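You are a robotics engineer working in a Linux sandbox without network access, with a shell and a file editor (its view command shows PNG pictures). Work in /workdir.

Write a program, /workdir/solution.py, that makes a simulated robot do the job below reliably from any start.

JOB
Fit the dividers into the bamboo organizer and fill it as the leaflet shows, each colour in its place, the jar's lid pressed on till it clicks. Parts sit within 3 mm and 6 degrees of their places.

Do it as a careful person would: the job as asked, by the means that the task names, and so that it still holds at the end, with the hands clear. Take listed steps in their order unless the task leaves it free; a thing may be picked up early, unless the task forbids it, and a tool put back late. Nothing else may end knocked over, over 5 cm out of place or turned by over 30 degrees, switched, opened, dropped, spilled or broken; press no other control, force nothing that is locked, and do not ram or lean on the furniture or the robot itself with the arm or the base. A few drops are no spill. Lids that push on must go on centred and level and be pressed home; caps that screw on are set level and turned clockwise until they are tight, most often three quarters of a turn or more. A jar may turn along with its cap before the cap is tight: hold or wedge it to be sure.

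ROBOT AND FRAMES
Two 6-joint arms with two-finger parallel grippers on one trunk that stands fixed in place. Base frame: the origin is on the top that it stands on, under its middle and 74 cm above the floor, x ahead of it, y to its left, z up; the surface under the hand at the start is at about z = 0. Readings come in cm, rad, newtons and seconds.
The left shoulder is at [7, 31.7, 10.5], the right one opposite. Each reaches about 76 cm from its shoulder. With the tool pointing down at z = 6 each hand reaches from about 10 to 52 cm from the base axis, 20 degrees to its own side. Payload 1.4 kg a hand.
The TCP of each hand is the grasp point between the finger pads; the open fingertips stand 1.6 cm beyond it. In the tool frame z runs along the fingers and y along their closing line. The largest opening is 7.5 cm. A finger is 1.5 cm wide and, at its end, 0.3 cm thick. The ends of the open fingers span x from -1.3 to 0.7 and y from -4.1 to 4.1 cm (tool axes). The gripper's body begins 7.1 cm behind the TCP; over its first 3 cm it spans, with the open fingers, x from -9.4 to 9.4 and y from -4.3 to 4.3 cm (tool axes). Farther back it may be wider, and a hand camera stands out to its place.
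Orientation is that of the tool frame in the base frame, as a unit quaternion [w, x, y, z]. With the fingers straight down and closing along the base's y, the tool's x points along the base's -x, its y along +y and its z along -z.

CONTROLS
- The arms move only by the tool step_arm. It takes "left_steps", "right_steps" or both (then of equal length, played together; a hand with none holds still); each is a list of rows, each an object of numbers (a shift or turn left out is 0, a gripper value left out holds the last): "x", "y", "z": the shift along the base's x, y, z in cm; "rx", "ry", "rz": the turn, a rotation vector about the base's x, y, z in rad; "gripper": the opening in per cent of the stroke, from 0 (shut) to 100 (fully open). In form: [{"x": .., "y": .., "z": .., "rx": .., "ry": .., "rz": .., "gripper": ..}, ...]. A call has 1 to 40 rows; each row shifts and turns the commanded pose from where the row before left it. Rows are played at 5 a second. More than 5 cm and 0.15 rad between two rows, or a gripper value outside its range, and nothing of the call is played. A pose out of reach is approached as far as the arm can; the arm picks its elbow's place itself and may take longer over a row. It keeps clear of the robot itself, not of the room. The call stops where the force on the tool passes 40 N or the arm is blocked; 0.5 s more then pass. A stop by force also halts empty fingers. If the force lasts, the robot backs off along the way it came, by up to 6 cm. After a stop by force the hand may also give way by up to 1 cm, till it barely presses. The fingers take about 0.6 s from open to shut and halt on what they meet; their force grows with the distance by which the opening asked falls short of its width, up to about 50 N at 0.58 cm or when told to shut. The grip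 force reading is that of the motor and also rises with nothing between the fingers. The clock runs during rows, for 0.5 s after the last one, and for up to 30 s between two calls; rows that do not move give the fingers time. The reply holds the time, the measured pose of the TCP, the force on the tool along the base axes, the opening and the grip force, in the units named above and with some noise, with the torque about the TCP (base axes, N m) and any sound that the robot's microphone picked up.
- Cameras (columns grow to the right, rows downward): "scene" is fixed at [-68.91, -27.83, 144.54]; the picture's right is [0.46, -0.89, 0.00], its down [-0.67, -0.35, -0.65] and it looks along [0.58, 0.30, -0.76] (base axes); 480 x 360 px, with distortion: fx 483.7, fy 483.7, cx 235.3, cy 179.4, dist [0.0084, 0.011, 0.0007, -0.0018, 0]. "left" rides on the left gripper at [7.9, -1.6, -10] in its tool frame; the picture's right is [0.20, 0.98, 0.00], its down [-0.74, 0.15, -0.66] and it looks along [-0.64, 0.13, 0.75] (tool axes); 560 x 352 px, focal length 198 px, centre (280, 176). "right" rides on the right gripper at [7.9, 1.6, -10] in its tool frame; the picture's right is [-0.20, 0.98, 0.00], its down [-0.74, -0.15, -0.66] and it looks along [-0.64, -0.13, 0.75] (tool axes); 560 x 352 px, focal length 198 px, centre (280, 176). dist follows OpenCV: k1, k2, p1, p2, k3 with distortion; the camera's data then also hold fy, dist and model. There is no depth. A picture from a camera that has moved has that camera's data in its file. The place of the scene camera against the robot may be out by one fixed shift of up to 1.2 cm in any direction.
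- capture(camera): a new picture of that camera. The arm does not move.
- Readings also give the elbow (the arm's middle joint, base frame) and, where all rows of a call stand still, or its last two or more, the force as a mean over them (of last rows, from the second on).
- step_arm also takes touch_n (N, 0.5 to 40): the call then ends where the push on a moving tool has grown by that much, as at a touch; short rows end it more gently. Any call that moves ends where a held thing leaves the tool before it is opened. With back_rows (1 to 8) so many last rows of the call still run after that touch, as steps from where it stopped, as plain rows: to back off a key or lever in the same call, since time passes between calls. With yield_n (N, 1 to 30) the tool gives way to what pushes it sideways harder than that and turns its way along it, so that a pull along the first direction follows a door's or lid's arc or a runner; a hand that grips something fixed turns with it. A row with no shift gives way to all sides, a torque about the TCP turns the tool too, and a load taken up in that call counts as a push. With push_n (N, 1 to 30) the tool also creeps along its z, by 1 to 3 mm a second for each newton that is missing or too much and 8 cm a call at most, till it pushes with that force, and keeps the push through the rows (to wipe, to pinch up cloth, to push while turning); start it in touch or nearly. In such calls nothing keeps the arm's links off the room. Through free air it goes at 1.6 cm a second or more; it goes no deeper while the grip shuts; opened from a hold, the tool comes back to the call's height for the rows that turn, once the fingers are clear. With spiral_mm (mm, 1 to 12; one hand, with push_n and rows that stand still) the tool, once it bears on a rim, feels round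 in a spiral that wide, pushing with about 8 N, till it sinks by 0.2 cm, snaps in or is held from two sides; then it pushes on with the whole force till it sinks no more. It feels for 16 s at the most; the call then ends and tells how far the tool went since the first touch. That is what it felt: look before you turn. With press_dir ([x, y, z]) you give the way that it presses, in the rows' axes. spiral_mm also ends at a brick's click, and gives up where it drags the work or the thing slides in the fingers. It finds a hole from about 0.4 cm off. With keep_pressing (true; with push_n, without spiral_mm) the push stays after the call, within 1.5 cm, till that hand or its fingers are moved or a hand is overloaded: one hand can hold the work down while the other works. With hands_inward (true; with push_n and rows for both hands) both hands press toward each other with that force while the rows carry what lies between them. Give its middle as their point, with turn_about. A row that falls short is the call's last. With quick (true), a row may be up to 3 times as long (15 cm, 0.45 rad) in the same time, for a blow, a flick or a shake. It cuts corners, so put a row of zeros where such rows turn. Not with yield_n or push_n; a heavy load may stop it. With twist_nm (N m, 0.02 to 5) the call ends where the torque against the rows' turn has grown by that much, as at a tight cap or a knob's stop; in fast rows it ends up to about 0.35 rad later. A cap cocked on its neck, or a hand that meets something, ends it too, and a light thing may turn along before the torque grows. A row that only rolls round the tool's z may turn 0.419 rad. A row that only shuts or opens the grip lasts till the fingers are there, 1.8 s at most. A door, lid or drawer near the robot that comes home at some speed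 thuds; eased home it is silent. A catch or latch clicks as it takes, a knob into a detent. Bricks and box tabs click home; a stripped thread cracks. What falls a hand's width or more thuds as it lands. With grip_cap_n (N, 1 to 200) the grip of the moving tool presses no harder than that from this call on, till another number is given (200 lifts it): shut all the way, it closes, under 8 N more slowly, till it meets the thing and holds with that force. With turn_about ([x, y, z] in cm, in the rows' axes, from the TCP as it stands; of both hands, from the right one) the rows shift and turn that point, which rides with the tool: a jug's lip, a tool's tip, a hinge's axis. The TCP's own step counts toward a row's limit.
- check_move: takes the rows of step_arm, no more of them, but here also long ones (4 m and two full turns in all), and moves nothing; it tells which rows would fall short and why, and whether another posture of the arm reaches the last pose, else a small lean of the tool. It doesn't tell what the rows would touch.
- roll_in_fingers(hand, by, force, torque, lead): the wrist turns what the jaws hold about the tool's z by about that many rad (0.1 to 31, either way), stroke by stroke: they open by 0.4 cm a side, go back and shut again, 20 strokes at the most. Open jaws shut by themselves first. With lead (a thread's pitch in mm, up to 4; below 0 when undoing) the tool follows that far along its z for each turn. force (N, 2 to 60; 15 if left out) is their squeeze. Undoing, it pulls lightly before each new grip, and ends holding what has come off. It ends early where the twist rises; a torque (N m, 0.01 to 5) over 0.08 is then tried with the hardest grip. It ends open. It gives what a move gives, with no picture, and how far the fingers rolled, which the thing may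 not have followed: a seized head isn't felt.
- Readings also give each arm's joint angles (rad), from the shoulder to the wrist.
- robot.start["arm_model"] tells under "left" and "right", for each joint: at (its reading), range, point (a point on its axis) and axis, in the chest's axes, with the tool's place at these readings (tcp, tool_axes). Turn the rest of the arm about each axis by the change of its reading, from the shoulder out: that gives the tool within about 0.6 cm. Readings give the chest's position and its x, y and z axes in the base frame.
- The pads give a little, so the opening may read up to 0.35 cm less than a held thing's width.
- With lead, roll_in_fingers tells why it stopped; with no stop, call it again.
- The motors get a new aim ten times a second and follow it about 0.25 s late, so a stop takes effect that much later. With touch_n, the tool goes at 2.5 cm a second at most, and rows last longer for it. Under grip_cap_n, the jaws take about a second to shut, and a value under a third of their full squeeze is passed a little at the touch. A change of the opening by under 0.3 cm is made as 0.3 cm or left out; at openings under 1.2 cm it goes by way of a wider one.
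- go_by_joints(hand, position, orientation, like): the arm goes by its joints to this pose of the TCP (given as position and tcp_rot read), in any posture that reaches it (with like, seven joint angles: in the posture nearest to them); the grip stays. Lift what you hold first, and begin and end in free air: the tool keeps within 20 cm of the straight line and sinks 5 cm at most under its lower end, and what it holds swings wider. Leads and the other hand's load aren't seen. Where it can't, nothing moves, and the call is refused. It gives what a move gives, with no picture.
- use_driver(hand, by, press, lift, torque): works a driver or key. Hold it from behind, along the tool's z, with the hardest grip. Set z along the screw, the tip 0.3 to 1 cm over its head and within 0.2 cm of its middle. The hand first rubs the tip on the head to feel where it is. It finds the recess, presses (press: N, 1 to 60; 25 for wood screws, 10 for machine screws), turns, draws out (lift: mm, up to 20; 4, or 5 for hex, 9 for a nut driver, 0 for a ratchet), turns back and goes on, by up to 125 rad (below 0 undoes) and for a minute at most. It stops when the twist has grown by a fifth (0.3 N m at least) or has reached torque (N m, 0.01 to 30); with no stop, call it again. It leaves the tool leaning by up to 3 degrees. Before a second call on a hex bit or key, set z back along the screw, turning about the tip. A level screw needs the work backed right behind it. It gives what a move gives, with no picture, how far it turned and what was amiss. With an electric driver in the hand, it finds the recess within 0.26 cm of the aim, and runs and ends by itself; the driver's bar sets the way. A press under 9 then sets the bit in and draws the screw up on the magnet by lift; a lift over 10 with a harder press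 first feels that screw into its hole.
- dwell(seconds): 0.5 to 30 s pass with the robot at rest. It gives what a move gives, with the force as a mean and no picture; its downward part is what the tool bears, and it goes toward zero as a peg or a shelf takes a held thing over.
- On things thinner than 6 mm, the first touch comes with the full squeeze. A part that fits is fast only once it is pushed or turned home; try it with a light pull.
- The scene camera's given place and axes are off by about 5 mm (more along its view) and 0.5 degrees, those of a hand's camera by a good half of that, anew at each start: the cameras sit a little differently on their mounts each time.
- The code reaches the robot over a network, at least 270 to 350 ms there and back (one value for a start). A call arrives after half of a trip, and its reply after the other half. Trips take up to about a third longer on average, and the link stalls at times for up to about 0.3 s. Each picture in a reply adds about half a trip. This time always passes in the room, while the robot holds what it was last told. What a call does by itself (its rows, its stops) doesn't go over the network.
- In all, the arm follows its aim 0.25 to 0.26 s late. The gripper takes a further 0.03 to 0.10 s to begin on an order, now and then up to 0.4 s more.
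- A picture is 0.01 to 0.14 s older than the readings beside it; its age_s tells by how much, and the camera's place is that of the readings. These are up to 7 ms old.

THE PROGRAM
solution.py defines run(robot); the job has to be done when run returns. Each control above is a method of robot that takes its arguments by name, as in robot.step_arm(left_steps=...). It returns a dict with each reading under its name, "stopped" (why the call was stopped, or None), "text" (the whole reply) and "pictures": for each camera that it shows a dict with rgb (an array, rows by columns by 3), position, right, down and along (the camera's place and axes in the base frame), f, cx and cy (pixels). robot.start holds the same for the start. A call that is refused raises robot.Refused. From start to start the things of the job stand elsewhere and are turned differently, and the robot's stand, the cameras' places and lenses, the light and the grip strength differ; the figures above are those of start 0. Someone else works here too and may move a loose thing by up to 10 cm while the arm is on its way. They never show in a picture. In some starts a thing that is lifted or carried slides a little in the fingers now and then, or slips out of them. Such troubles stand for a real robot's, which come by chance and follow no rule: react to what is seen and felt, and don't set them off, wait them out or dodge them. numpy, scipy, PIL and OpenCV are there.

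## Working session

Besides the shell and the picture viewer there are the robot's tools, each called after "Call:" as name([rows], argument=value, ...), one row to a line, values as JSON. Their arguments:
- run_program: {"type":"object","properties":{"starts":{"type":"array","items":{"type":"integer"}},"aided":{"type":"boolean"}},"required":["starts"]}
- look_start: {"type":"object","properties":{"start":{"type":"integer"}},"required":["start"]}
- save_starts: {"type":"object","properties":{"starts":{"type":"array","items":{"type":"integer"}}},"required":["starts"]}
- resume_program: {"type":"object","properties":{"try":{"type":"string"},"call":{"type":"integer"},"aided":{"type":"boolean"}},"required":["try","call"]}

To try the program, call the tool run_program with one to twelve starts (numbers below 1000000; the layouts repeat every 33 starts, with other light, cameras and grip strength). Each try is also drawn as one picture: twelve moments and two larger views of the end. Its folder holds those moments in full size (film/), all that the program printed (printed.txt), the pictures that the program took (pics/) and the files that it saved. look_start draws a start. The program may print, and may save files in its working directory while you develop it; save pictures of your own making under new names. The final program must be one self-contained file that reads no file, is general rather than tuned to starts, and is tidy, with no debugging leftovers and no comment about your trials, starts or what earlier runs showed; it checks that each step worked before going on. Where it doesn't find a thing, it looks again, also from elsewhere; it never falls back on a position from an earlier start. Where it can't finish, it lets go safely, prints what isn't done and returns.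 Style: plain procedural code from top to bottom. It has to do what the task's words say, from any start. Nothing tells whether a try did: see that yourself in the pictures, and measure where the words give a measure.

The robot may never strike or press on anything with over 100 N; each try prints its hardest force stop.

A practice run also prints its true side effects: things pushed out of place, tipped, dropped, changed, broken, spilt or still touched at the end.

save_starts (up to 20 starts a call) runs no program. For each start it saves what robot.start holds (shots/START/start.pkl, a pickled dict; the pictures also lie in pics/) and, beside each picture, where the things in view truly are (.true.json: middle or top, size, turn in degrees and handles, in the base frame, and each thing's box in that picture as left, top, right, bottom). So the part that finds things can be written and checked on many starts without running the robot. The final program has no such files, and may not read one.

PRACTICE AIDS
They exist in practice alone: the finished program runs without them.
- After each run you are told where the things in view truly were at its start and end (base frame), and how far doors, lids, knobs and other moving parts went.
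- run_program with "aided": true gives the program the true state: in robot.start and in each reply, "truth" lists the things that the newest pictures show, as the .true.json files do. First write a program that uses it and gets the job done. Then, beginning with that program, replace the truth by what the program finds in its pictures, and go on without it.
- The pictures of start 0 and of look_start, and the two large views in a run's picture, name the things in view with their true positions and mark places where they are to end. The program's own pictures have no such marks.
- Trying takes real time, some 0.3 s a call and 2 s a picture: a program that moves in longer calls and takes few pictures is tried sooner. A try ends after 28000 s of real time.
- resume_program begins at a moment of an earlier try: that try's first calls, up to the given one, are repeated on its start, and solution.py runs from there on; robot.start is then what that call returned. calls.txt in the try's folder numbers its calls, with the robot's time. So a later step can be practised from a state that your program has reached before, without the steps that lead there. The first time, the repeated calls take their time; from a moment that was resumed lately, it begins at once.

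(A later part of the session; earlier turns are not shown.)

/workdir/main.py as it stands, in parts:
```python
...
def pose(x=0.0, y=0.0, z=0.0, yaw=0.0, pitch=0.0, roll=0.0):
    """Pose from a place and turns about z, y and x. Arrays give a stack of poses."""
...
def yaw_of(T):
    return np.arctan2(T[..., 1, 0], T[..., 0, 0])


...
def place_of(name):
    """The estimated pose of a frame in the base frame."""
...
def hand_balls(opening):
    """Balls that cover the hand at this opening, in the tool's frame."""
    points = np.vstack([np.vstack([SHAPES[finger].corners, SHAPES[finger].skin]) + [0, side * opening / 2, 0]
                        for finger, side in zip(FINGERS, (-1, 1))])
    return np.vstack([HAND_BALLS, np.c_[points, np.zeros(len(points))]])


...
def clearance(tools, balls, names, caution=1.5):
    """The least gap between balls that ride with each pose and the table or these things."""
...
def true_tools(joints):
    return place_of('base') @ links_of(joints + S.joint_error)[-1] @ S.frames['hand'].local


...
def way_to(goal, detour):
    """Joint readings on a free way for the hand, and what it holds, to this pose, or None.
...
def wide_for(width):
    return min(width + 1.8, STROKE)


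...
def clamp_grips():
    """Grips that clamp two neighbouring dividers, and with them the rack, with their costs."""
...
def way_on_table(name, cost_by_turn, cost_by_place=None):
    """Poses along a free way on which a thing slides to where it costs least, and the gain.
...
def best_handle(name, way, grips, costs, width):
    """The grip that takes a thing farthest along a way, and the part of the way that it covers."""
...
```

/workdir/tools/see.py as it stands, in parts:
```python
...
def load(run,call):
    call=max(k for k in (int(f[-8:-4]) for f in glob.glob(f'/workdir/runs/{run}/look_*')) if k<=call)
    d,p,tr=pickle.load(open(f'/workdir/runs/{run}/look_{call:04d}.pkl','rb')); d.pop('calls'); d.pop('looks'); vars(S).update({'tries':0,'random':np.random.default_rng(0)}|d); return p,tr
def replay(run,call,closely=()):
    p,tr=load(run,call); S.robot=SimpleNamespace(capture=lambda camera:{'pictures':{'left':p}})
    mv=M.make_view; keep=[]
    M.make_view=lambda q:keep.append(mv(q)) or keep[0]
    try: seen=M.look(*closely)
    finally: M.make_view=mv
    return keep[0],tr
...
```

```bash
cd /workdir; for s in 68 37 85 115; do echo == $s; grep -E 'TRUE|TROUBLE|CRASH|Error|FOUND|dropped|STOP|thud|caught|FINAL|handle' runs/032_start$s/log.txt | cut -c1-170; done; cat src/k_fallen.py
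```

```text
== 68
  48 handle organizer [27.   27.    0.87] [ 0.29 -7.7   3.85] tilt 16
  66 TRUE moved bamboo organizer [49.8  7.1  2.3] -> [41.8  3.8  2.3] tilt 0
  66 TRUE moved orange lipstick [41.6 -5.2  3.6] -> [36.3 -6.8  3.6] tilt 0
  66 FOUND orange lipstick [41.21 -6.03 -0.  ] -> [35.31 -9.66 -0.  ]
  66 handle rack [19.   19.   12.57] [-3.45 -5.2   4.19] tilt 56
 161 caught second long divider [-0.3  -0.15  3.61  0.01  0.07  0.01] None
 646 TRUE inhand orange lipstick [-0.04  1.28 -0.13] tilt 9 (9) op 1.88
 648 TRUE inhand orange lipstick [-0.23  1.15 -0.21] tilt 9 (9) op 1.88
 651 TRUE inhand orange lipstick [-0.16  1.26 -0.2 ] tilt 9 (9) op 1.88
 661 TRUE inhand orange lipstick [-0.18  1.19 -0.12] tilt 8 (7) op 1.88
 666 TRUE inhand orange lipstick [-0.28  1.27 -0.14] tilt 6 (6) op 1.86
 821 TRUE moved jar lid [14.4 -7.9  0.7] -> [ 12.6 -12.8   0.7] tilt 0
 821 FOUND lid [13.95 -8.39  0.  ] -> [ 12.04 -13.22   0.  ]
 821 TROUBLE lid the lid is not where it was at ['pick_up', 'grasp', 'close_on']
 922 FINAL pin:0.25/0.0/0
== 37
  36 handle organizer [17.   17.    0.86] [ 0.29 -7.7   3.85] tilt 16
  40 TRUE moved bamboo organizer [45.5  9.2  2.3] -> [44.6  2.3  2.3] tilt 0
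  40 FOUND organizer [45.22  8.78  0.  ] -> [44.42  1.93  0.  ]
  53 TRUE moved bamboo organizer [44.6  2.3  2.3] -> [39.8  8.7  2.3] tilt 0
  53 TRUE moved lipstick stand [25.7  3.4  2.7] -> [22.1  7.4  2.7] tilt 0
  53 TRUE moved purple lipstick [24.9 10.2  3.6] -> [22.6 12.4  3.6] tilt 0
  53 handle rack [25.   25.   11.81] [ 4.67 -5.2   4.18] tilt 50
 111 caught first long divider [-0.49 -0.19  3.41 -0.    0.1   0.01] None
 129 caught first long divider [-0.31 -0.19  3.57  0.    0.06  0.01] None
 148 caught first long divider [ 0.36 -0.52  3.42  0.   -0.05  0.01] None
 218 caught second long divider [-0.42 -0.19  3.39  0.    0.09  0.01] None
 453 FOUND purple lipstick [24.65  9.76 -0.  ] -> [22.36 11.97 -0.  ]
 634 FOUND stand [25.38  3.02  0.  ] -> [21.77  7.07 -0.  ]
 957 FINAL ora:0.23/0.0/0
== 85
  27 FOUND red polish [39.49 17.94 -0.  ] -> [39.15 18.17 -0.  ]
  36 handle organizer [33.   33.    1.42] [ 0.46 -7.7   3.74] tilt 32
  54 TRUE moved bamboo organizer [50.2  1.   2.3] -> [46.3  4.8  2.3] tilt 0
  54 handle rack [29.   29.    5.56] [6.64 1.7  4.19] tilt 56
 963 FINAL tea:0.22/0.0/0
== 115
  36 handle organizer [31.   31.    1.92] [ 3.79 -7.7   3.85] tilt 16
  53 TRUE moved bamboo organizer [51.   6.4  2.3] -> [49.4 23.8  2.3] tilt 0
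  53 handle rack [17. 27.  6.] [ 6.64 -1.7   4.19] tilt 56
  73 handle rack [11.   11.    3.33] [ 0.56 -1.7   4.17] tilt 44
 994 FINAL sta:0.24/0.0/0 pin:0.19/0.0/0 ora:0.24/0.0/0 pur:0.20/0.0/0


# ---------------------------------------------------------------- finding fallen parts

def is_there(name):
    return name in S.known and name not in S.lost


def filling(name):
    """Points all through a thing, counted from its middle, and their colours."""
    model = SHAPES[name]
    points = model.half * np.random.default_rng(0).uniform(-1, 1, (600, 3))
    heights = ((points + model.middle) @ model.planes[..., :3].transpose(0, 2, 1) + model.planes[:, None, :, 3]).max(-1)
    inside = np.flatnonzero(heights.min(0) < 0)[:160]
    return points[inside], model.colours[heights.argmin(0)[inside]]


def weigh_evidence(view, name):
    """Add to a view how far off the known things are at each pixel, and its votes for a part's colours."""
    recall(view)
    height, width = view.clear.shape
    pixels = np.dstack(np.meshgrid(np.arange(1.5, width, 4), np.arange(1.5, height, 4)))
    view.depth, known = (np.float32(found).reshape(pixels.shape[:2]).repeat(4, 0).repeat(4, 1)
                         for found in cast(rays_through(view, pixels.reshape(-1, 2)), S.known)[:2])
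    view.to_camera, view.votes = inverse(place_of('camera')), {}
    for colour in set(SHAPES[name].colours):
        vote = cv2.blur(2 * view.likely[colour] / (view.likely.sum(0) + 0.3) - 1, (4, 4))
        view.votes[colour] = view.clear * np.minimum(vote, known != colour)
    if name == 'jar':
        # In the shade its mouth is not white, but it is never green like its bottom.
        view.votes[WHITE] = -2 * view.votes[COLOUR_NAMES.index('green')]
    return view


def votes_at(view, pixels, colours):
    return sum(sample(vote, pixels) * (colours == colour) for colour, vote in view.votes.items())


def support(views, points, colours):
    """How much the views speak for these colours at these points. Hidden points get no votes."""
    total = 0
    for view in views:
        seen = carry(view.to_camera, points)
        pixels = project(view, seen)
        total += votes_at(view, pixels, colours) * (sample(view.depth, pixels) > seen[..., 2].clip(3) - 0.2)
    return total


def sighting(views, name, near):
    """The point round this one at which the views best show a part's colour, and how well."""
    steps = np.arange(-24, 24.1, 0.75)
    offsets = np.stack(np.meshgrid(steps, steps, [0.3, 1.5, 3, 5, 7]), -1)
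    points = offsets + near * [1, 1, 0]
    votes = support(views, points, np.bincount(filling(name)[1]).argmax())
    votes = cv2.blur(np.float32(votes), (2, 2)) - 0.008 * norm(offsets * [1, 1, 3])
    votes[inland(points) < -10] = -1
    return points.reshape(-1, 3)[votes.argmax()], votes.max()


def refined(views, name, place):
    """The pose near this one at which a part's edges fit the views, their share found and further votes for it."""
    points = filling(name)[0] + SHAPES[name].middle
    for spread in (0.5, 0.2):
        set_frame(name, None, place, EXACT)
        loosen(name, np.repeat([spread, spread / 4], 3), pose(*SHAPES[name].middle))
        information, pull, shares, votes = inverse(uncertainty(name)), np.zeros(6), [], 0
        for view in views:
            recall(view)
            result = fit(view, [name])
            if agrees(result, -1):
                information, pull = information + result.information, pull + result.information @ result.twist
                shares.append(result.share)
                votes += result.creases * (name == 'stand')
            pixels = project(view, carry(relative(name, 'camera'), points))
            votes += votes_at(view, pixels, cast(rays_through(view, pixels), S.known + [name])[1]).mean()
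        place = place @ from_twist(np.linalg.solve(information, pull))
    return place, np.sum(shares) / max(len(shares), 2), votes / len(views)


def ways_to_rest(name):
    """Poses in which a part rests on the table with its middle over the origin: upright first, upside down last."""
    quarters = [(0, 0), (1, 0), (2, 0)] if len(PARTS[name].turns) > 2 else [(0, 0), (0, 1), (0, -1), (0, 2)]
    if name == 'stand':
        quarters[1:1] = [(1, 0), (-1, 0)]
    turns = pose(0, 0, 0, 0, *np.pi / 2 * np.array(quarters).T)
    return pose(z=abs(turns[:, 2, :3]) @ SHAPES[name].half) @ turns @ pose(*-SHAPES[name].middle)


def poses_in(views, name, near):
    """Poses near a point in which a part would fill the patches of its colours: resting on the table, or anyhow."""
    (points, colours), middle = filling(name), SHAPES[name].middle
    size = SHAPES[name].half.max() / 2 + 0.5

    def best_of(poses, seed, spread, count):
        stages = [(width, int(count * share)) for width, share in ((0.8, 5), (0.35, 3), (0.2, 2), (0.1, 1), (0.04, 1))]
        best, _ = best_draw(lambda draws: support(views, carry(poses(draws), points + middle), colours).mean(-1),
                            [seed], spread, stages)
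        return poses(best[None])[0]

    def anyhow(draws):
        places = pose(*draws[:, :3].T)
        places[:, :3, :3] = Rotation.from_rotvec(draws[:, 3:]).as_matrix()
        return places @ pose(*-middle)

    places = [best_of(lambda draws: pose(*draws[:, :2].T, 0, draws[:, 2]) @ way, [*near[:2], 0], [size, size, 2], 250)
              for way in ways_to_rest(name)]
    places += list(best_of(anyhow, [*near, 0, 0, 0], np.repeat([size, 1.6], 3), 1000) @
                   pose(*middle, roll=[0, np.pi]) @ pose(*-middle))
    if name in DIVIDERS or name == 'stand':
        return places + [place @ pose(yaw=np.pi) for place in places if name in DIVIDERS] + [
            place @ pose(*middle, pitch=np.pi) @ pose(*-middle) for place in places if abs(place[2, 2]) < 0.7]
    axes = np.array(places)[:, :3, 2]
    return list(pose(*np.array(places)[:, :3, 3].T, np.arctan2(axes[:, 1], axes[:, 0]), np.arccos(axes[:, 2].clip(-1, 1))))


def locate(name, view, near):
    """If a view shows a part's colour near this point, look from several sides and measure how it lies."""
    S.known = [other for other in S.known if other != name]
    views = [weigh_evidence(view, name)]
    for aside in (-0.9, 0.9, 0, None):
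        near, strength = sighting(views[-3:], name, near)
        TRACE('sighting', name, near, strength)
        if strength < 0.35 or is_there(name):
            return
        if aside is not None:
            with suppress(NoWay):
                view = look_at(near, polar(pose(*near))[1] + aside, tilt=(12 + 18 * abs(aside)) * DEG)
                views.append(weigh_evidence(view, name))
    views = views[-3:]
    likely = [place for place in (S.taken_from, seat_of(name)) if norm(place[:3, 3] - near) < 12]
    found = [refined(views, name, place) for place in [*poses_in(views, name, near), *likely]]
    place, share, votes = max(found, key=lambda match: match[1] + match[2])
    TRACE('located', name, place, [match[1:] for match in found])
    set_frame(name, None, place, np.repeat([0.25, 0.05], 3))
    if share > 0.62:
        S.known.append(name)
        S.lost.discard(name)
        for view in views:
            recall(view)
            follow(view, name)
        if near_seat(name):
            attach(name, PARTS[name].home)
        elif over_organizer(name):
            attach(name, 'organizer')
    note_reply(S.reply)


def search_for(name):
    """Look for a lost thing round its last place, and then all over the table."""
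    radius, azimuth, _ = polar(place_of(name))
    spots = [(radius, azimuth, 0), (radius - 7, azimuth + 6 / radius, -0.5), (radius - 7, azimuth - 6 / radius, 0.5),
             (radius + 7, azimuth, 0)] + [(r + 6, a * DEG, 0) for r, a, _, _ in NEAR_LOOKS + FAR_LOOKS]
    for radius, azimuth, aside in spots:
        if is_there(name):
            return
        with suppress(NoWay):
            point = about_base(radius, azimuth, 0)[:3, 3]
            view = look_at(point, azimuth + aside, name)
            if name in PARTS and not is_there(name) and riding_with(name) == [name]:
                locate(name, view, point)
    if not is_there(name):
        raise NotFound(f'the {name} was not found')


# ---------------------------------------------------------------- setting parts down and standing them up

def rests_for(name):
    """Poses in which a part can stand or lie on the freest spots of the table."""
    radius, azimuth = combinations([20, 25, 30, 36, 42], np.arange(-88, 41, 4) * DEG)
    spots = about_base(radius, azimuth, 0)
    room = inland(spots[:, :3, 3]) + 3
    for other in obstacles(name):
        local = carry(inverse(place_of(other)), spots[:, :3, 3]) - SHAPES[other].middle
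        room = np.minimum(room, norm((abs(local) - SHAPES[other].half).clip(0)[:, :2]))
    spots = spots.reshape(5, -1, 4, 4)[range(5), room.reshape(5, -1).argmax(1)]
    ways = ways_to_rest(name)[:1 if name in DIVIDERS else -1]
    rests = (spots[:, None, None] @ pose(yaw=np.arange(12) * 30 * DEG)[:, None] @ ways).reshape(-1, 4, 4)
    return rests[clearance(raised(rests, 1), skin_of(name, name), obstacles(name)) > 0.9]


def slots_for(name):
    return place_of('rack') @ pose(0, SLOTS[name], SLOT_FLOOR, [0, np.pi])


def best_rest(name, rests, costs, held):
    """The rest that costs least for a part that is held at this pose of the hand against it."""
    costs = costs + cost_of_grips(rests @ held, 2.2, loose_for(S.width), obstacles(name))
    if not np.isfinite(costs.min(initial=np.inf)):
        raise NoWay(f'the {name} cannot be set down as it is held')
    return rests[costs.argmin()]


def set_down(name, rests, costs):
    """Set the held part down in the rest that costs least, and let go of it."""
    base, entry = ('rack', 1.2) if name in DIVIDERS else (None, 0)
    rest = best_rest(name, rests, costs, relative('hand', name))
    travel(raised(rest, 2.2) @ relative('hand', name))
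    rest = inverse(place_of(base)) @ rest
    for offset in TRIAL_OFFSETS:
        for height in (0.9, 0.4):
            look()
            settle(raised(place_of(base) @ rest @ offset, entry + height) @ relative('hand', name), 0.08)
        press_down(3, entry + 0.55)
        if relative(name, base)[2, 3] < rest[2, 3] + 0.6:
            break
    else:
        raise Trouble(f'the {name} cannot be set down')
    let_go()
    set_frame(name, base, rest, np.repeat([0.15, 0.02], 3))
    if stands_upright(name):
        S.fallen.discard(name)
    look(name)


def put_aside(name):
    """Put the held part down safely: a divider into the rack, another part on the table."""
    rests = slots_for(name) if name in DIVIDERS else rests_for(name)
    set_down(name, rests, 30 * (rests[:, 2, 2] < 0.9) + 0.05 * apart(place_of(name), rests))


def level(name):
    """Turn a divider that has swung in the fingers back, by lowering it onto the table."""
    swung = relative('hand', name)
    upright = pose(*carry(swung, PADS[:3, 3])[0]) @ pose(*-carry(S.grip, PADS[:3, 3])[0]) @ S.grip
    tool = best_rest(name, rests_for(name), 0, upright) @ upright
    depth = -carry(tool @ inverse(swung), SHAPES[name].corners)[:, 2].min()
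    travel(raised(tool, depth + 1.5))
    slide(raised(tool, 0.4), 0.25)
    press_down(12, 0.6)
    set_frame(name, 'hand', inverse(upright), EXACT)
    allow_for_moving(name)
    slide(raised(tool, 2.2), 0.5)
    look()


def stands_upright(name):
    return place_of(name)[2, 2] > 0.98


def odd_grips(name):
    """Grips on a part from all sides, in sets: its width there, the grips and their costs."""
    model, width = SHAPES[name], PARTS[name].width
    if name in DIVIDERS:
        holds = [(width, pose(np.linspace(-0.8, 0.8, 7) * model.half[0], 0, 3.0), 180)]
    elif name == 'stand':
        holds = [(width, pose([-4.2, 0, 4.2, -4.2, 0, 4.2], 0, [1, 1, 1, 4.4, 4.4, 4.4]), 180),
                 (5.4, pose([-4.6, -1.7, 1.7, 4.6], 0, 2.7, roll=np.pi / 2), 180)]
    elif name in POLISHES:
        holds = [(width, pose(z=[5.9]), 105), (3.3, pose(z=[1.9]), 180)]
    else:
        holds = [(width, pose(z=[0.7] if name == 'lid' else [5.3, 3.5, 1.7]), 180)]
    for width, spots, swing in holds:
        spot, heading, tilt, back = combinations(range(len(spots)), [0, np.pi], np.arange(-swing, swing + 1, 10) * DEG,
                                                 [0, 0.45])
        grips = spots[spot] @ grip_at(0, 0, 0, heading, tilt) @ pose(z=-back)
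        fits = carry(inverse(grips), model.corners)[..., 2].min(1) > -6.3
        yield width, grips[fits], (0.5 * norm(spots[spot, :3, 3] - model.middle) + 3 * back)[fits]


def shift(name, away_from=None):
    """Take a part as it lies and set it down upright, or else in a way from which that can be done."""
    turns, sets = PARTS[name].turns, list(odd_grips(name))
    rests = slots_for(name) if name in DIVIDERS else rests_for(name)
    reaching = np.hstack([costs + cost_of_grips(rests[:, None] @ grips, 2.2, narrow_for(width), obstacles(name))
                          for width, grips, costs in sets])
    to_go = np.where(rests[:, 2, 2] > 0.9, 0.05 * apart(place_of(name), rests), np.inf)
    for _ in range(3):
        to_go = np.minimum(to_go, (reaching + (reaching + to_go[:, None]).min(0, initial=np.inf)).min(1) + 8)
    if away_from:
        to_go[norm(rests[:, :2, 3] - place_of(away_from)[:2, 3]) < 15] = np.inf
    taking = np.vstack([cost_of_taking(name, turns @ grips[:, None], narrow_for(width)) for width, grips, _ in sets])
    grips = turns @ np.vstack([grips for _, grips, _ in sets])[:, None]
    row, turn = cheapest_grip(name, grips, taking + (reaching + to_go[:, None]).min(0, initial=np.inf)[:, None])
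    grasp(name, grips[row, turn], lift_for(name), [width for width, some, _ in sets for _ in some][row])
    set_down(name, rests @ inverse(turns[turn]), to_go)


def clear_round(name):
    """Move the nearest loose part away from one that cannot be gripped."""
    middle = carry(place_of(name), SHAPES[name].middle)[0]
    gaps = {other: norm(place_of(other)[:3, 3] - middle) for other in PARTS
            if other != name and is_there(other) and S.frames[other].parent is None}
    for other in sorted(gaps, key=gaps.get):
        with suppress(NoGrip):
            if gaps[other] < 14:
                return shift(other, name)
    raise NoGrip(f'there is no grip for the {name}')
```

```bash
cd /workdir/tools; export OMP_NUM_THREADS=1 OPENBLAS_NUM_THREADS=1; head -22 ../runs/032_start68/log.txt | cut -c1-170; python3 - <<'E'
from see import *
for c in (27,30,33,36,39,42,45,48,52,55,58,66,70):
    p,tr=load('032_start68',c); print(c,'orange lipstick' in S.known,S.lost,place_of('orange lipstick')[:2,3], [n for n in LOOSE_THINGS if n not in S.known],[t['centre'] for t in tr if 'orange' in t['name']])
E
python3 see.py 032_start68 12 15 33 36 39 42 45 48 66 n=3
```

```text
  27 weak organizer 0.57 len 69
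  27 flip [425.66 576.34]
  33 flip [659.15 460.92]
  48 RESULT survey []
  48 SNAP survey
  48 way organizer 283.0802954182724 r50 az-29 h37 -> r45 az-37 h-32
  48 handle organizer [27.   27.    0.87] [ 0.29 -7.7   3.85] tilt 16
  62 closed organizer 0.99 32.7
  66 TRUE moved bamboo organizer [49.8  7.1  2.3] -> [41.8  3.8  2.3] tilt 0
  66 TRUE moved orange lipstick [41.6 -5.2  3.6] -> [36.3 -6.8  3.6] tilt 0
  66 weak orange lipstick 0.18 len 135
  66 FOUND orange lipstick [41.21 -6.03 -0.  ] -> [35.31 -9.66 -0.  ]
  66 way organizer 0.0 r45 az-37 h-31 -> r45 az-37 h-31
  66 way rack 454.98363921343554 r69 az-16 h38 -> r58 az-16 h4
  66 handle rack [19.   19.   12.57] [-3.45 -5.2   4.19] tilt 56
  79 closed rack 3.32 9.4
  83 way rack 0.0 r58 az-16 h0 -> r58 az-16 h0
  86 flip [300.86 207.38]
  86 RESULT arranged None
  86 SNAP arranged
  87 grip first long divider cost 1.5 [ 0.46 -0.    3.77] tilt 32
  99 closed first long divider 0.3 54.2
27 False set() [0. 0.] ['organizer', 'rack', 'stand', 'jar', 'lid', 'red polish', 'teal polish', 'yellow polish', 'blue polish', 'pink lipstick', 'orange lipstick', 'purple lipstick'] [[41.6, -5.2, 3.6]]
30 True set() [41.26 -6.13] ['stand'] [[41.6, -5.2, 3.6]]
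33 True set() [41.26 -6.12] ['stand'] [[41.6, -5.2, 3.6]]
36 True set() [41.22 -6.02] ['stand'] [[41.6, -5.2, 3.6]]
39 True set() [41.2  -6.06] ['stand'] [[41.6, -5.2, 3.6]]
42 True set() [41.2  -6.06] ['stand'] [[41.6, -5.2, 3.6]]
45 True set() [41.21 -6.05] ['stand'] [[41.6, -5.2, 3.6]]
48 True set() [41.2  -6.03] ['stand'] [[41.6, -5.2, 3.6]]
52 True set() [41.21 -6.02] [] [[41.6, -5.2, 3.6]]
55 True set() [41.21 -6.02] [] [[41.6, -5.2, 3.6]]
58 True set() [41.21 -6.03] [] [[41.6, -5.2, 3.6]]
66 True set() [41.21 -6.02] [] [[36.3, -6.8, 3.6]]
70 True set() [35.43 -9.13] [] [[36.3, -6.8, 3.6]]Traceback (most recent call last):
  File "/workdir/tools/see.py", line 17, in <module>
    v,tr=replay(sys.argv[1],c,o['closely'].split(',') if 'closely' in o else ()); k=float(o.get('k',1)); k=int(k); crop=eval(o.get('crop','(0,0,560,280)'))
         ~~~~~~^^^^^^^^^^^^^^^^^^^^^^^^^^^^^^^^^^^^^^^^^^^^^^^^^^^^^^^^^^^^^^^^^
  File "/workdir/tools/see.py", line 11, in replay
    try: seen=M.look(*closely)
              ~~~~~~^^^^^^^^^^
  File "/workdir/main.py", line 1337, in look
    view = make_view(take_picture())
  File "/workdir/tools/see.py", line 10, in <lambda>
    M.make_view=lambda q:keep.append(mv(q)) or keep[0]
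                                     ~~^^^
  File "/workdir/main.py", line 537, in make_view
    features = colour_features(cv2.GaussianBlur(rgb, (0, 0), 0.6))
  File "/workdir/main.py", line 521, in colour_features
    light = np.log((rgb + 6) / (S.table_colour + 6))
                                ^^^^^^^^^^^^^^
AttributeError: 'types.SimpleNamespace' object has no attribute 'table_colour'
```

View /workdir/v/a.png

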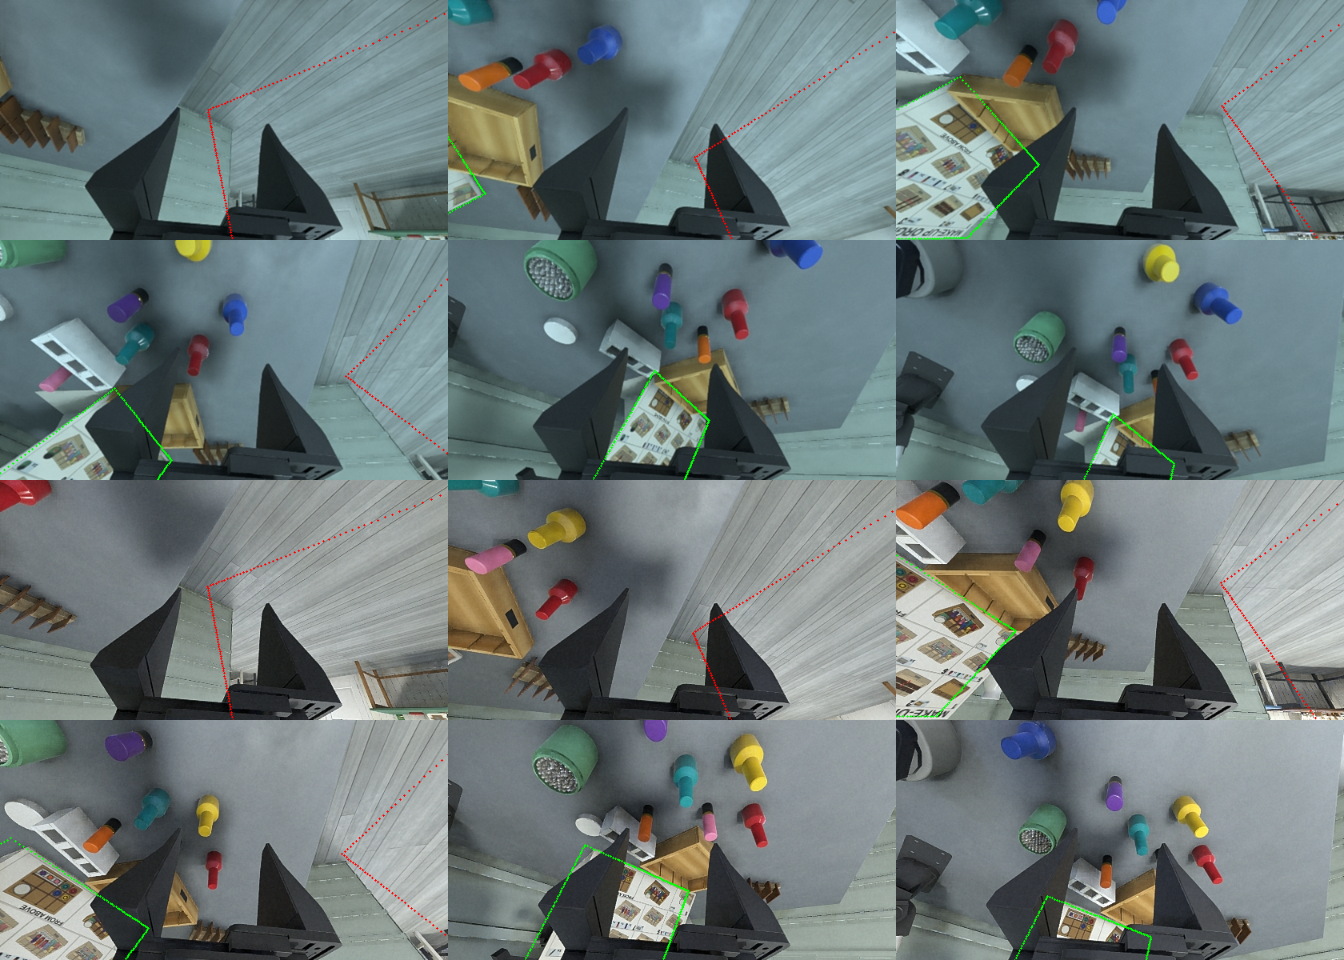

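```bash
cd /workdir/tools; export OMP_NUM_THREADS=1 OPENBLAS_NUM_THREADS=1; sed -n 50,62p ../runs/032_start55/calls.txt | tr '\n' ';'; python3 - <<'E'
from see import *
for c in (55,59,62,66,70,77,81):
    p,tr=load('032_start55',c); print(c,S.lost,place_of('organizer')[:2,3],round(yaw_of(place_of('organizer'))/DEG),[(t['centre'],t['yaw']) for t in tr if 'organ' in t['name']], 'hand',place_of('hand')[:3,3],'cam',place_of('camera')[:3,3])
v,tr=replay('032_start55',55)
way,gain=way_on_table('rack',cost_of_emptying); g,c=clamp_grips(); grip,way=best_handle('rack',way,g,c,3.7); S.opening=wide_for(3.7)
far=place_of('rack')@grip@FAR_BACK
w=way_to(far,False); print(w)
for a,b in zip(w,w[1:]):
    T=true_tools(np.linspace(a,b,9)); print(T[:,:3,3].round(1).tolist()); print(clearance(T,hand_balls(S.opening),['organizer']))
E
python3 see.py 032_start55 55 59 62 77 81 91 99 107 121 n=3
```

```text
50 79.2 s capture;51 82.5 s step_arm;52 90.4 s step_arm;53 92.1 s step_arm;54 94.2 s step_arm;55 94.6 s capture;56 98.3 s step_arm;57 98.9 s check_move;58 104.9 s step_arm;59 105.3 s capture;60 106.3 s check_move;61 108.2 s step_arm;62 108.7 s capture;55 set() [49.22 27.01] 137 [([49.4, 26.4, 2.3], 136.0)] hand [41.68 33.93  7.33] cam [37.34 26.78 17.54]
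59 set() [49.22 26.8 ] 137 [([54.4, 23.2, 2.3], 136.0)] hand [63.23  9.36  7.89] cam [50.97  4.6   6.88]
62 {'organizer'} [49.21 26.79] 137 [([54.4, 23.2, 2.3], 136.0)] hand [66.21  9.92  6.4 ] cam [53.97  5.09  5.27]
66 {'organizer'} [49.2  26.78] 137 [([54.4, 23.2, 2.3], 136.0)] hand [65.97 10.17  6.25] cam [53.67  5.45  5.23]
70 {'organizer'} [49.2  26.78] 137 [([54.4, 23.2, 2.3], 136.0)] hand [69.13 10.72  4.65] cam [56.87  5.91  3.49]
77 {'organizer'} [49.21 26.79] 137 [([50.7, 24.1, 2.3], 124.0)] hand [51.9  10.21  5.99] cam [38.96 12.58  4.67]
81 set() [50.75 24.19] 125 [([50.8, 24.1, 2.3], 124.0)] hand [56.39  5.41  9.22] cam [43.4   7.21 10.82]
[[-0.18  0.53  1.37  1.29  1.55  0.65]
 [ 0.12  0.55  1.19  0.95  1.79  0.64]
 [ 0.46  0.85  1.04  0.44  2.1   0.46]]
[[41.6, 34.0, 7.3], [43.2, 33.3, 7.5], [44.9, 32.5, 7.9], [46.5, 31.6, 8.3], [48.1, 30.5, 8.9], [49.7, 29.4, 9.6], [51.2, 28.1, 10.3], [52.6, 26.7, 11.2], [53.9, 25.2, 12.2]]
[2.   1.53 1.69 2.   2.   2.   2.   2.   2.  ]
[[53.9, 25.2, 12.2], [55.6, 23.6, 11.6], [57.2, 21.9, 11.1], [58.6, 20.1, 10.5], [59.9, 18.1, 10.0], [61.0, 16.1, 9.5], [61.9, 13.9, 9.0], [62.7, 11.7, 8.6], [63.3, 9.4, 8.1]]
[2. 2. 2. 2. 2. 2. 2. 2. 2.]
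55 seen ['organizer'] lost set()
59 seen ['rack'] lost {'organizer'}
62 seen ['rack'] lost {'organizer'}
77 seen ['organizer', 'pink lipstick', 'rack'] lost set()
81 seen ['organizer', 'rack'] lost set()
91 seen ['organizer', 'rack'] lost set()
99 seen ['organizer', 'pink lipstick'] lost set()
107 seen ['organizer', 'pink lipstick', 'rack'] lost set()
121 seen ['organizer', 'pink lipstick', 'rack'] lost {'first long divider'}
```

View /workdir/v/a.png

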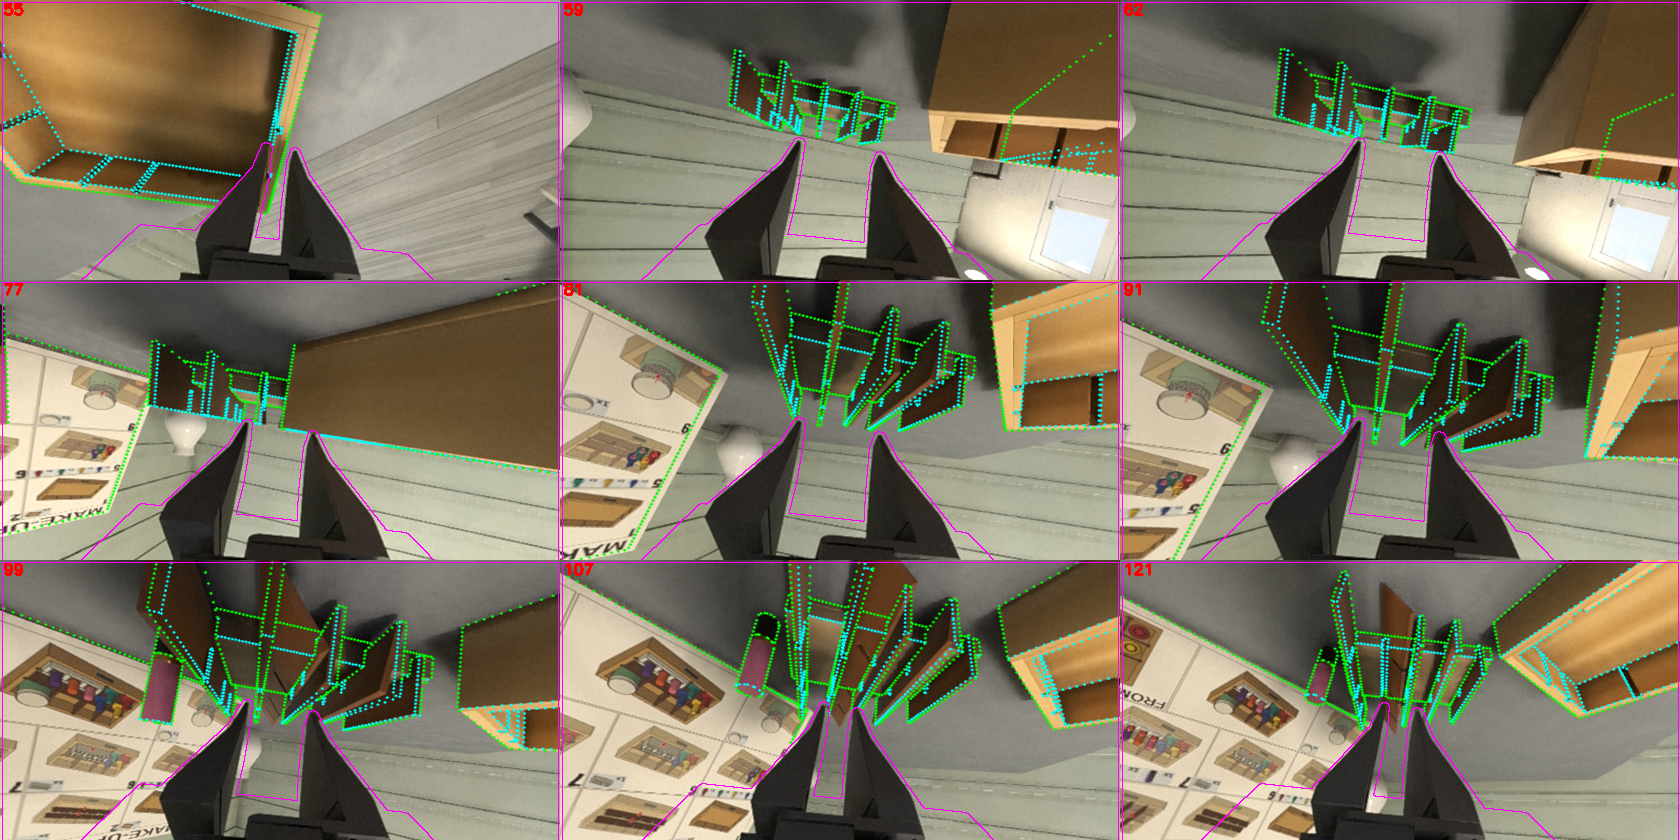

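```bash
cd /workdir/tools; export OMP_NUM_THREADS=1 OPENBLAS_NUM_THREADS=1; python3 - <<'E'
from see import *
for c in (82,90,94,97):
    p,tr=load('032_start113',c); print(c,place_of('rack')[:3,3],round(yaw_of(place_of('rack'))/DEG,1),[(t['centre'],t['yaw'],t['tilt']) for t in tr if 'divider' in t['name']]); print([ (place_of(n)@pose(z=2))[:3,3].round(1).tolist() for n in DIVIDERS])
E
python3 see.py 032_start113 90 94 97 99 raw=1 n=2 k=2 crop=60,0,460,200
```

```text
82 [74.5   3.12 -0.01] -164.7 [([76.9, -2.7, 2.5], -164.0, 0), ([76.0, 0.5, 2.5], -164.0, 0), ([75.1, 3.8, 2.5], -164.0, 0), ([74.1, 7.1, 2.5], -164.0, 0), ([73.2, 10.4, 2.5], -164.0, 0)]
[[75.4, -0.2, 2.5], [76.3, -3.4, 2.5], [73.6, 6.4, 2.5], [74.5, 3.1, 2.5], [72.7, 9.7, 2.5]]
90 [68.26  8.02  0.  ] -174.0 [([68.7, 1.7, 2.5], -177.0, 0), ([68.6, 5.1, 2.5], -177.0, 0), ([68.4, 8.5, 2.5], -177.0, 0), ([68.3, 12.0, 2.5], -178.0, 8), ([68.1, 15.3, 2.5], -177.0, 0)]
[[68.6, 4.6, 2.5], [69.0, 1.3, 2.5], [67.9, 11.4, 2.5], [68.3, 8.0, 2.5], [67.5, 14.8, 2.5]]
94 [67.87  7.73  0.  ] -177.6 [([68.7, 1.7, 2.5], -177.0, 0), ([68.6, 5.1, 2.5], -177.0, 0), ([68.4, 8.5, 2.5], -177.0, 0), ([68.3, 12.0, 2.5], -178.0, 8), ([68.1, 15.3, 2.5], -177.0, 0)]
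[[68.0, 4.3, 2.5], [68.2, 0.9, 2.5], [67.7, 11.1, 2.5], [67.9, 7.7, 2.5], [67.6, 14.5, 2.5]]
97 [67.84  7.71  0.  ] -177.6 [([68.7, 1.7, 2.5], -177.0, 0), ([68.6, 5.1, 2.5], -177.0, 0), ([68.4, 8.5, 2.5], -177.0, 0), ([68.3, 12.0, 2.5], -178.0, 8), ([68.1, 15.3, 2.5], -177.0, 0)]
[[68.0, 4.3, 2.5], [68.1, 0.9, 2.5], [67.7, 11.1, 2.5], [67.8, 7.7, 2.5], [67.6, 14.5, 2.5]]
90 seen ['rack'] lost set()
94 seen ['rack'] lost set()
97 seen [] lost set()
99 seen [] lost set()
```

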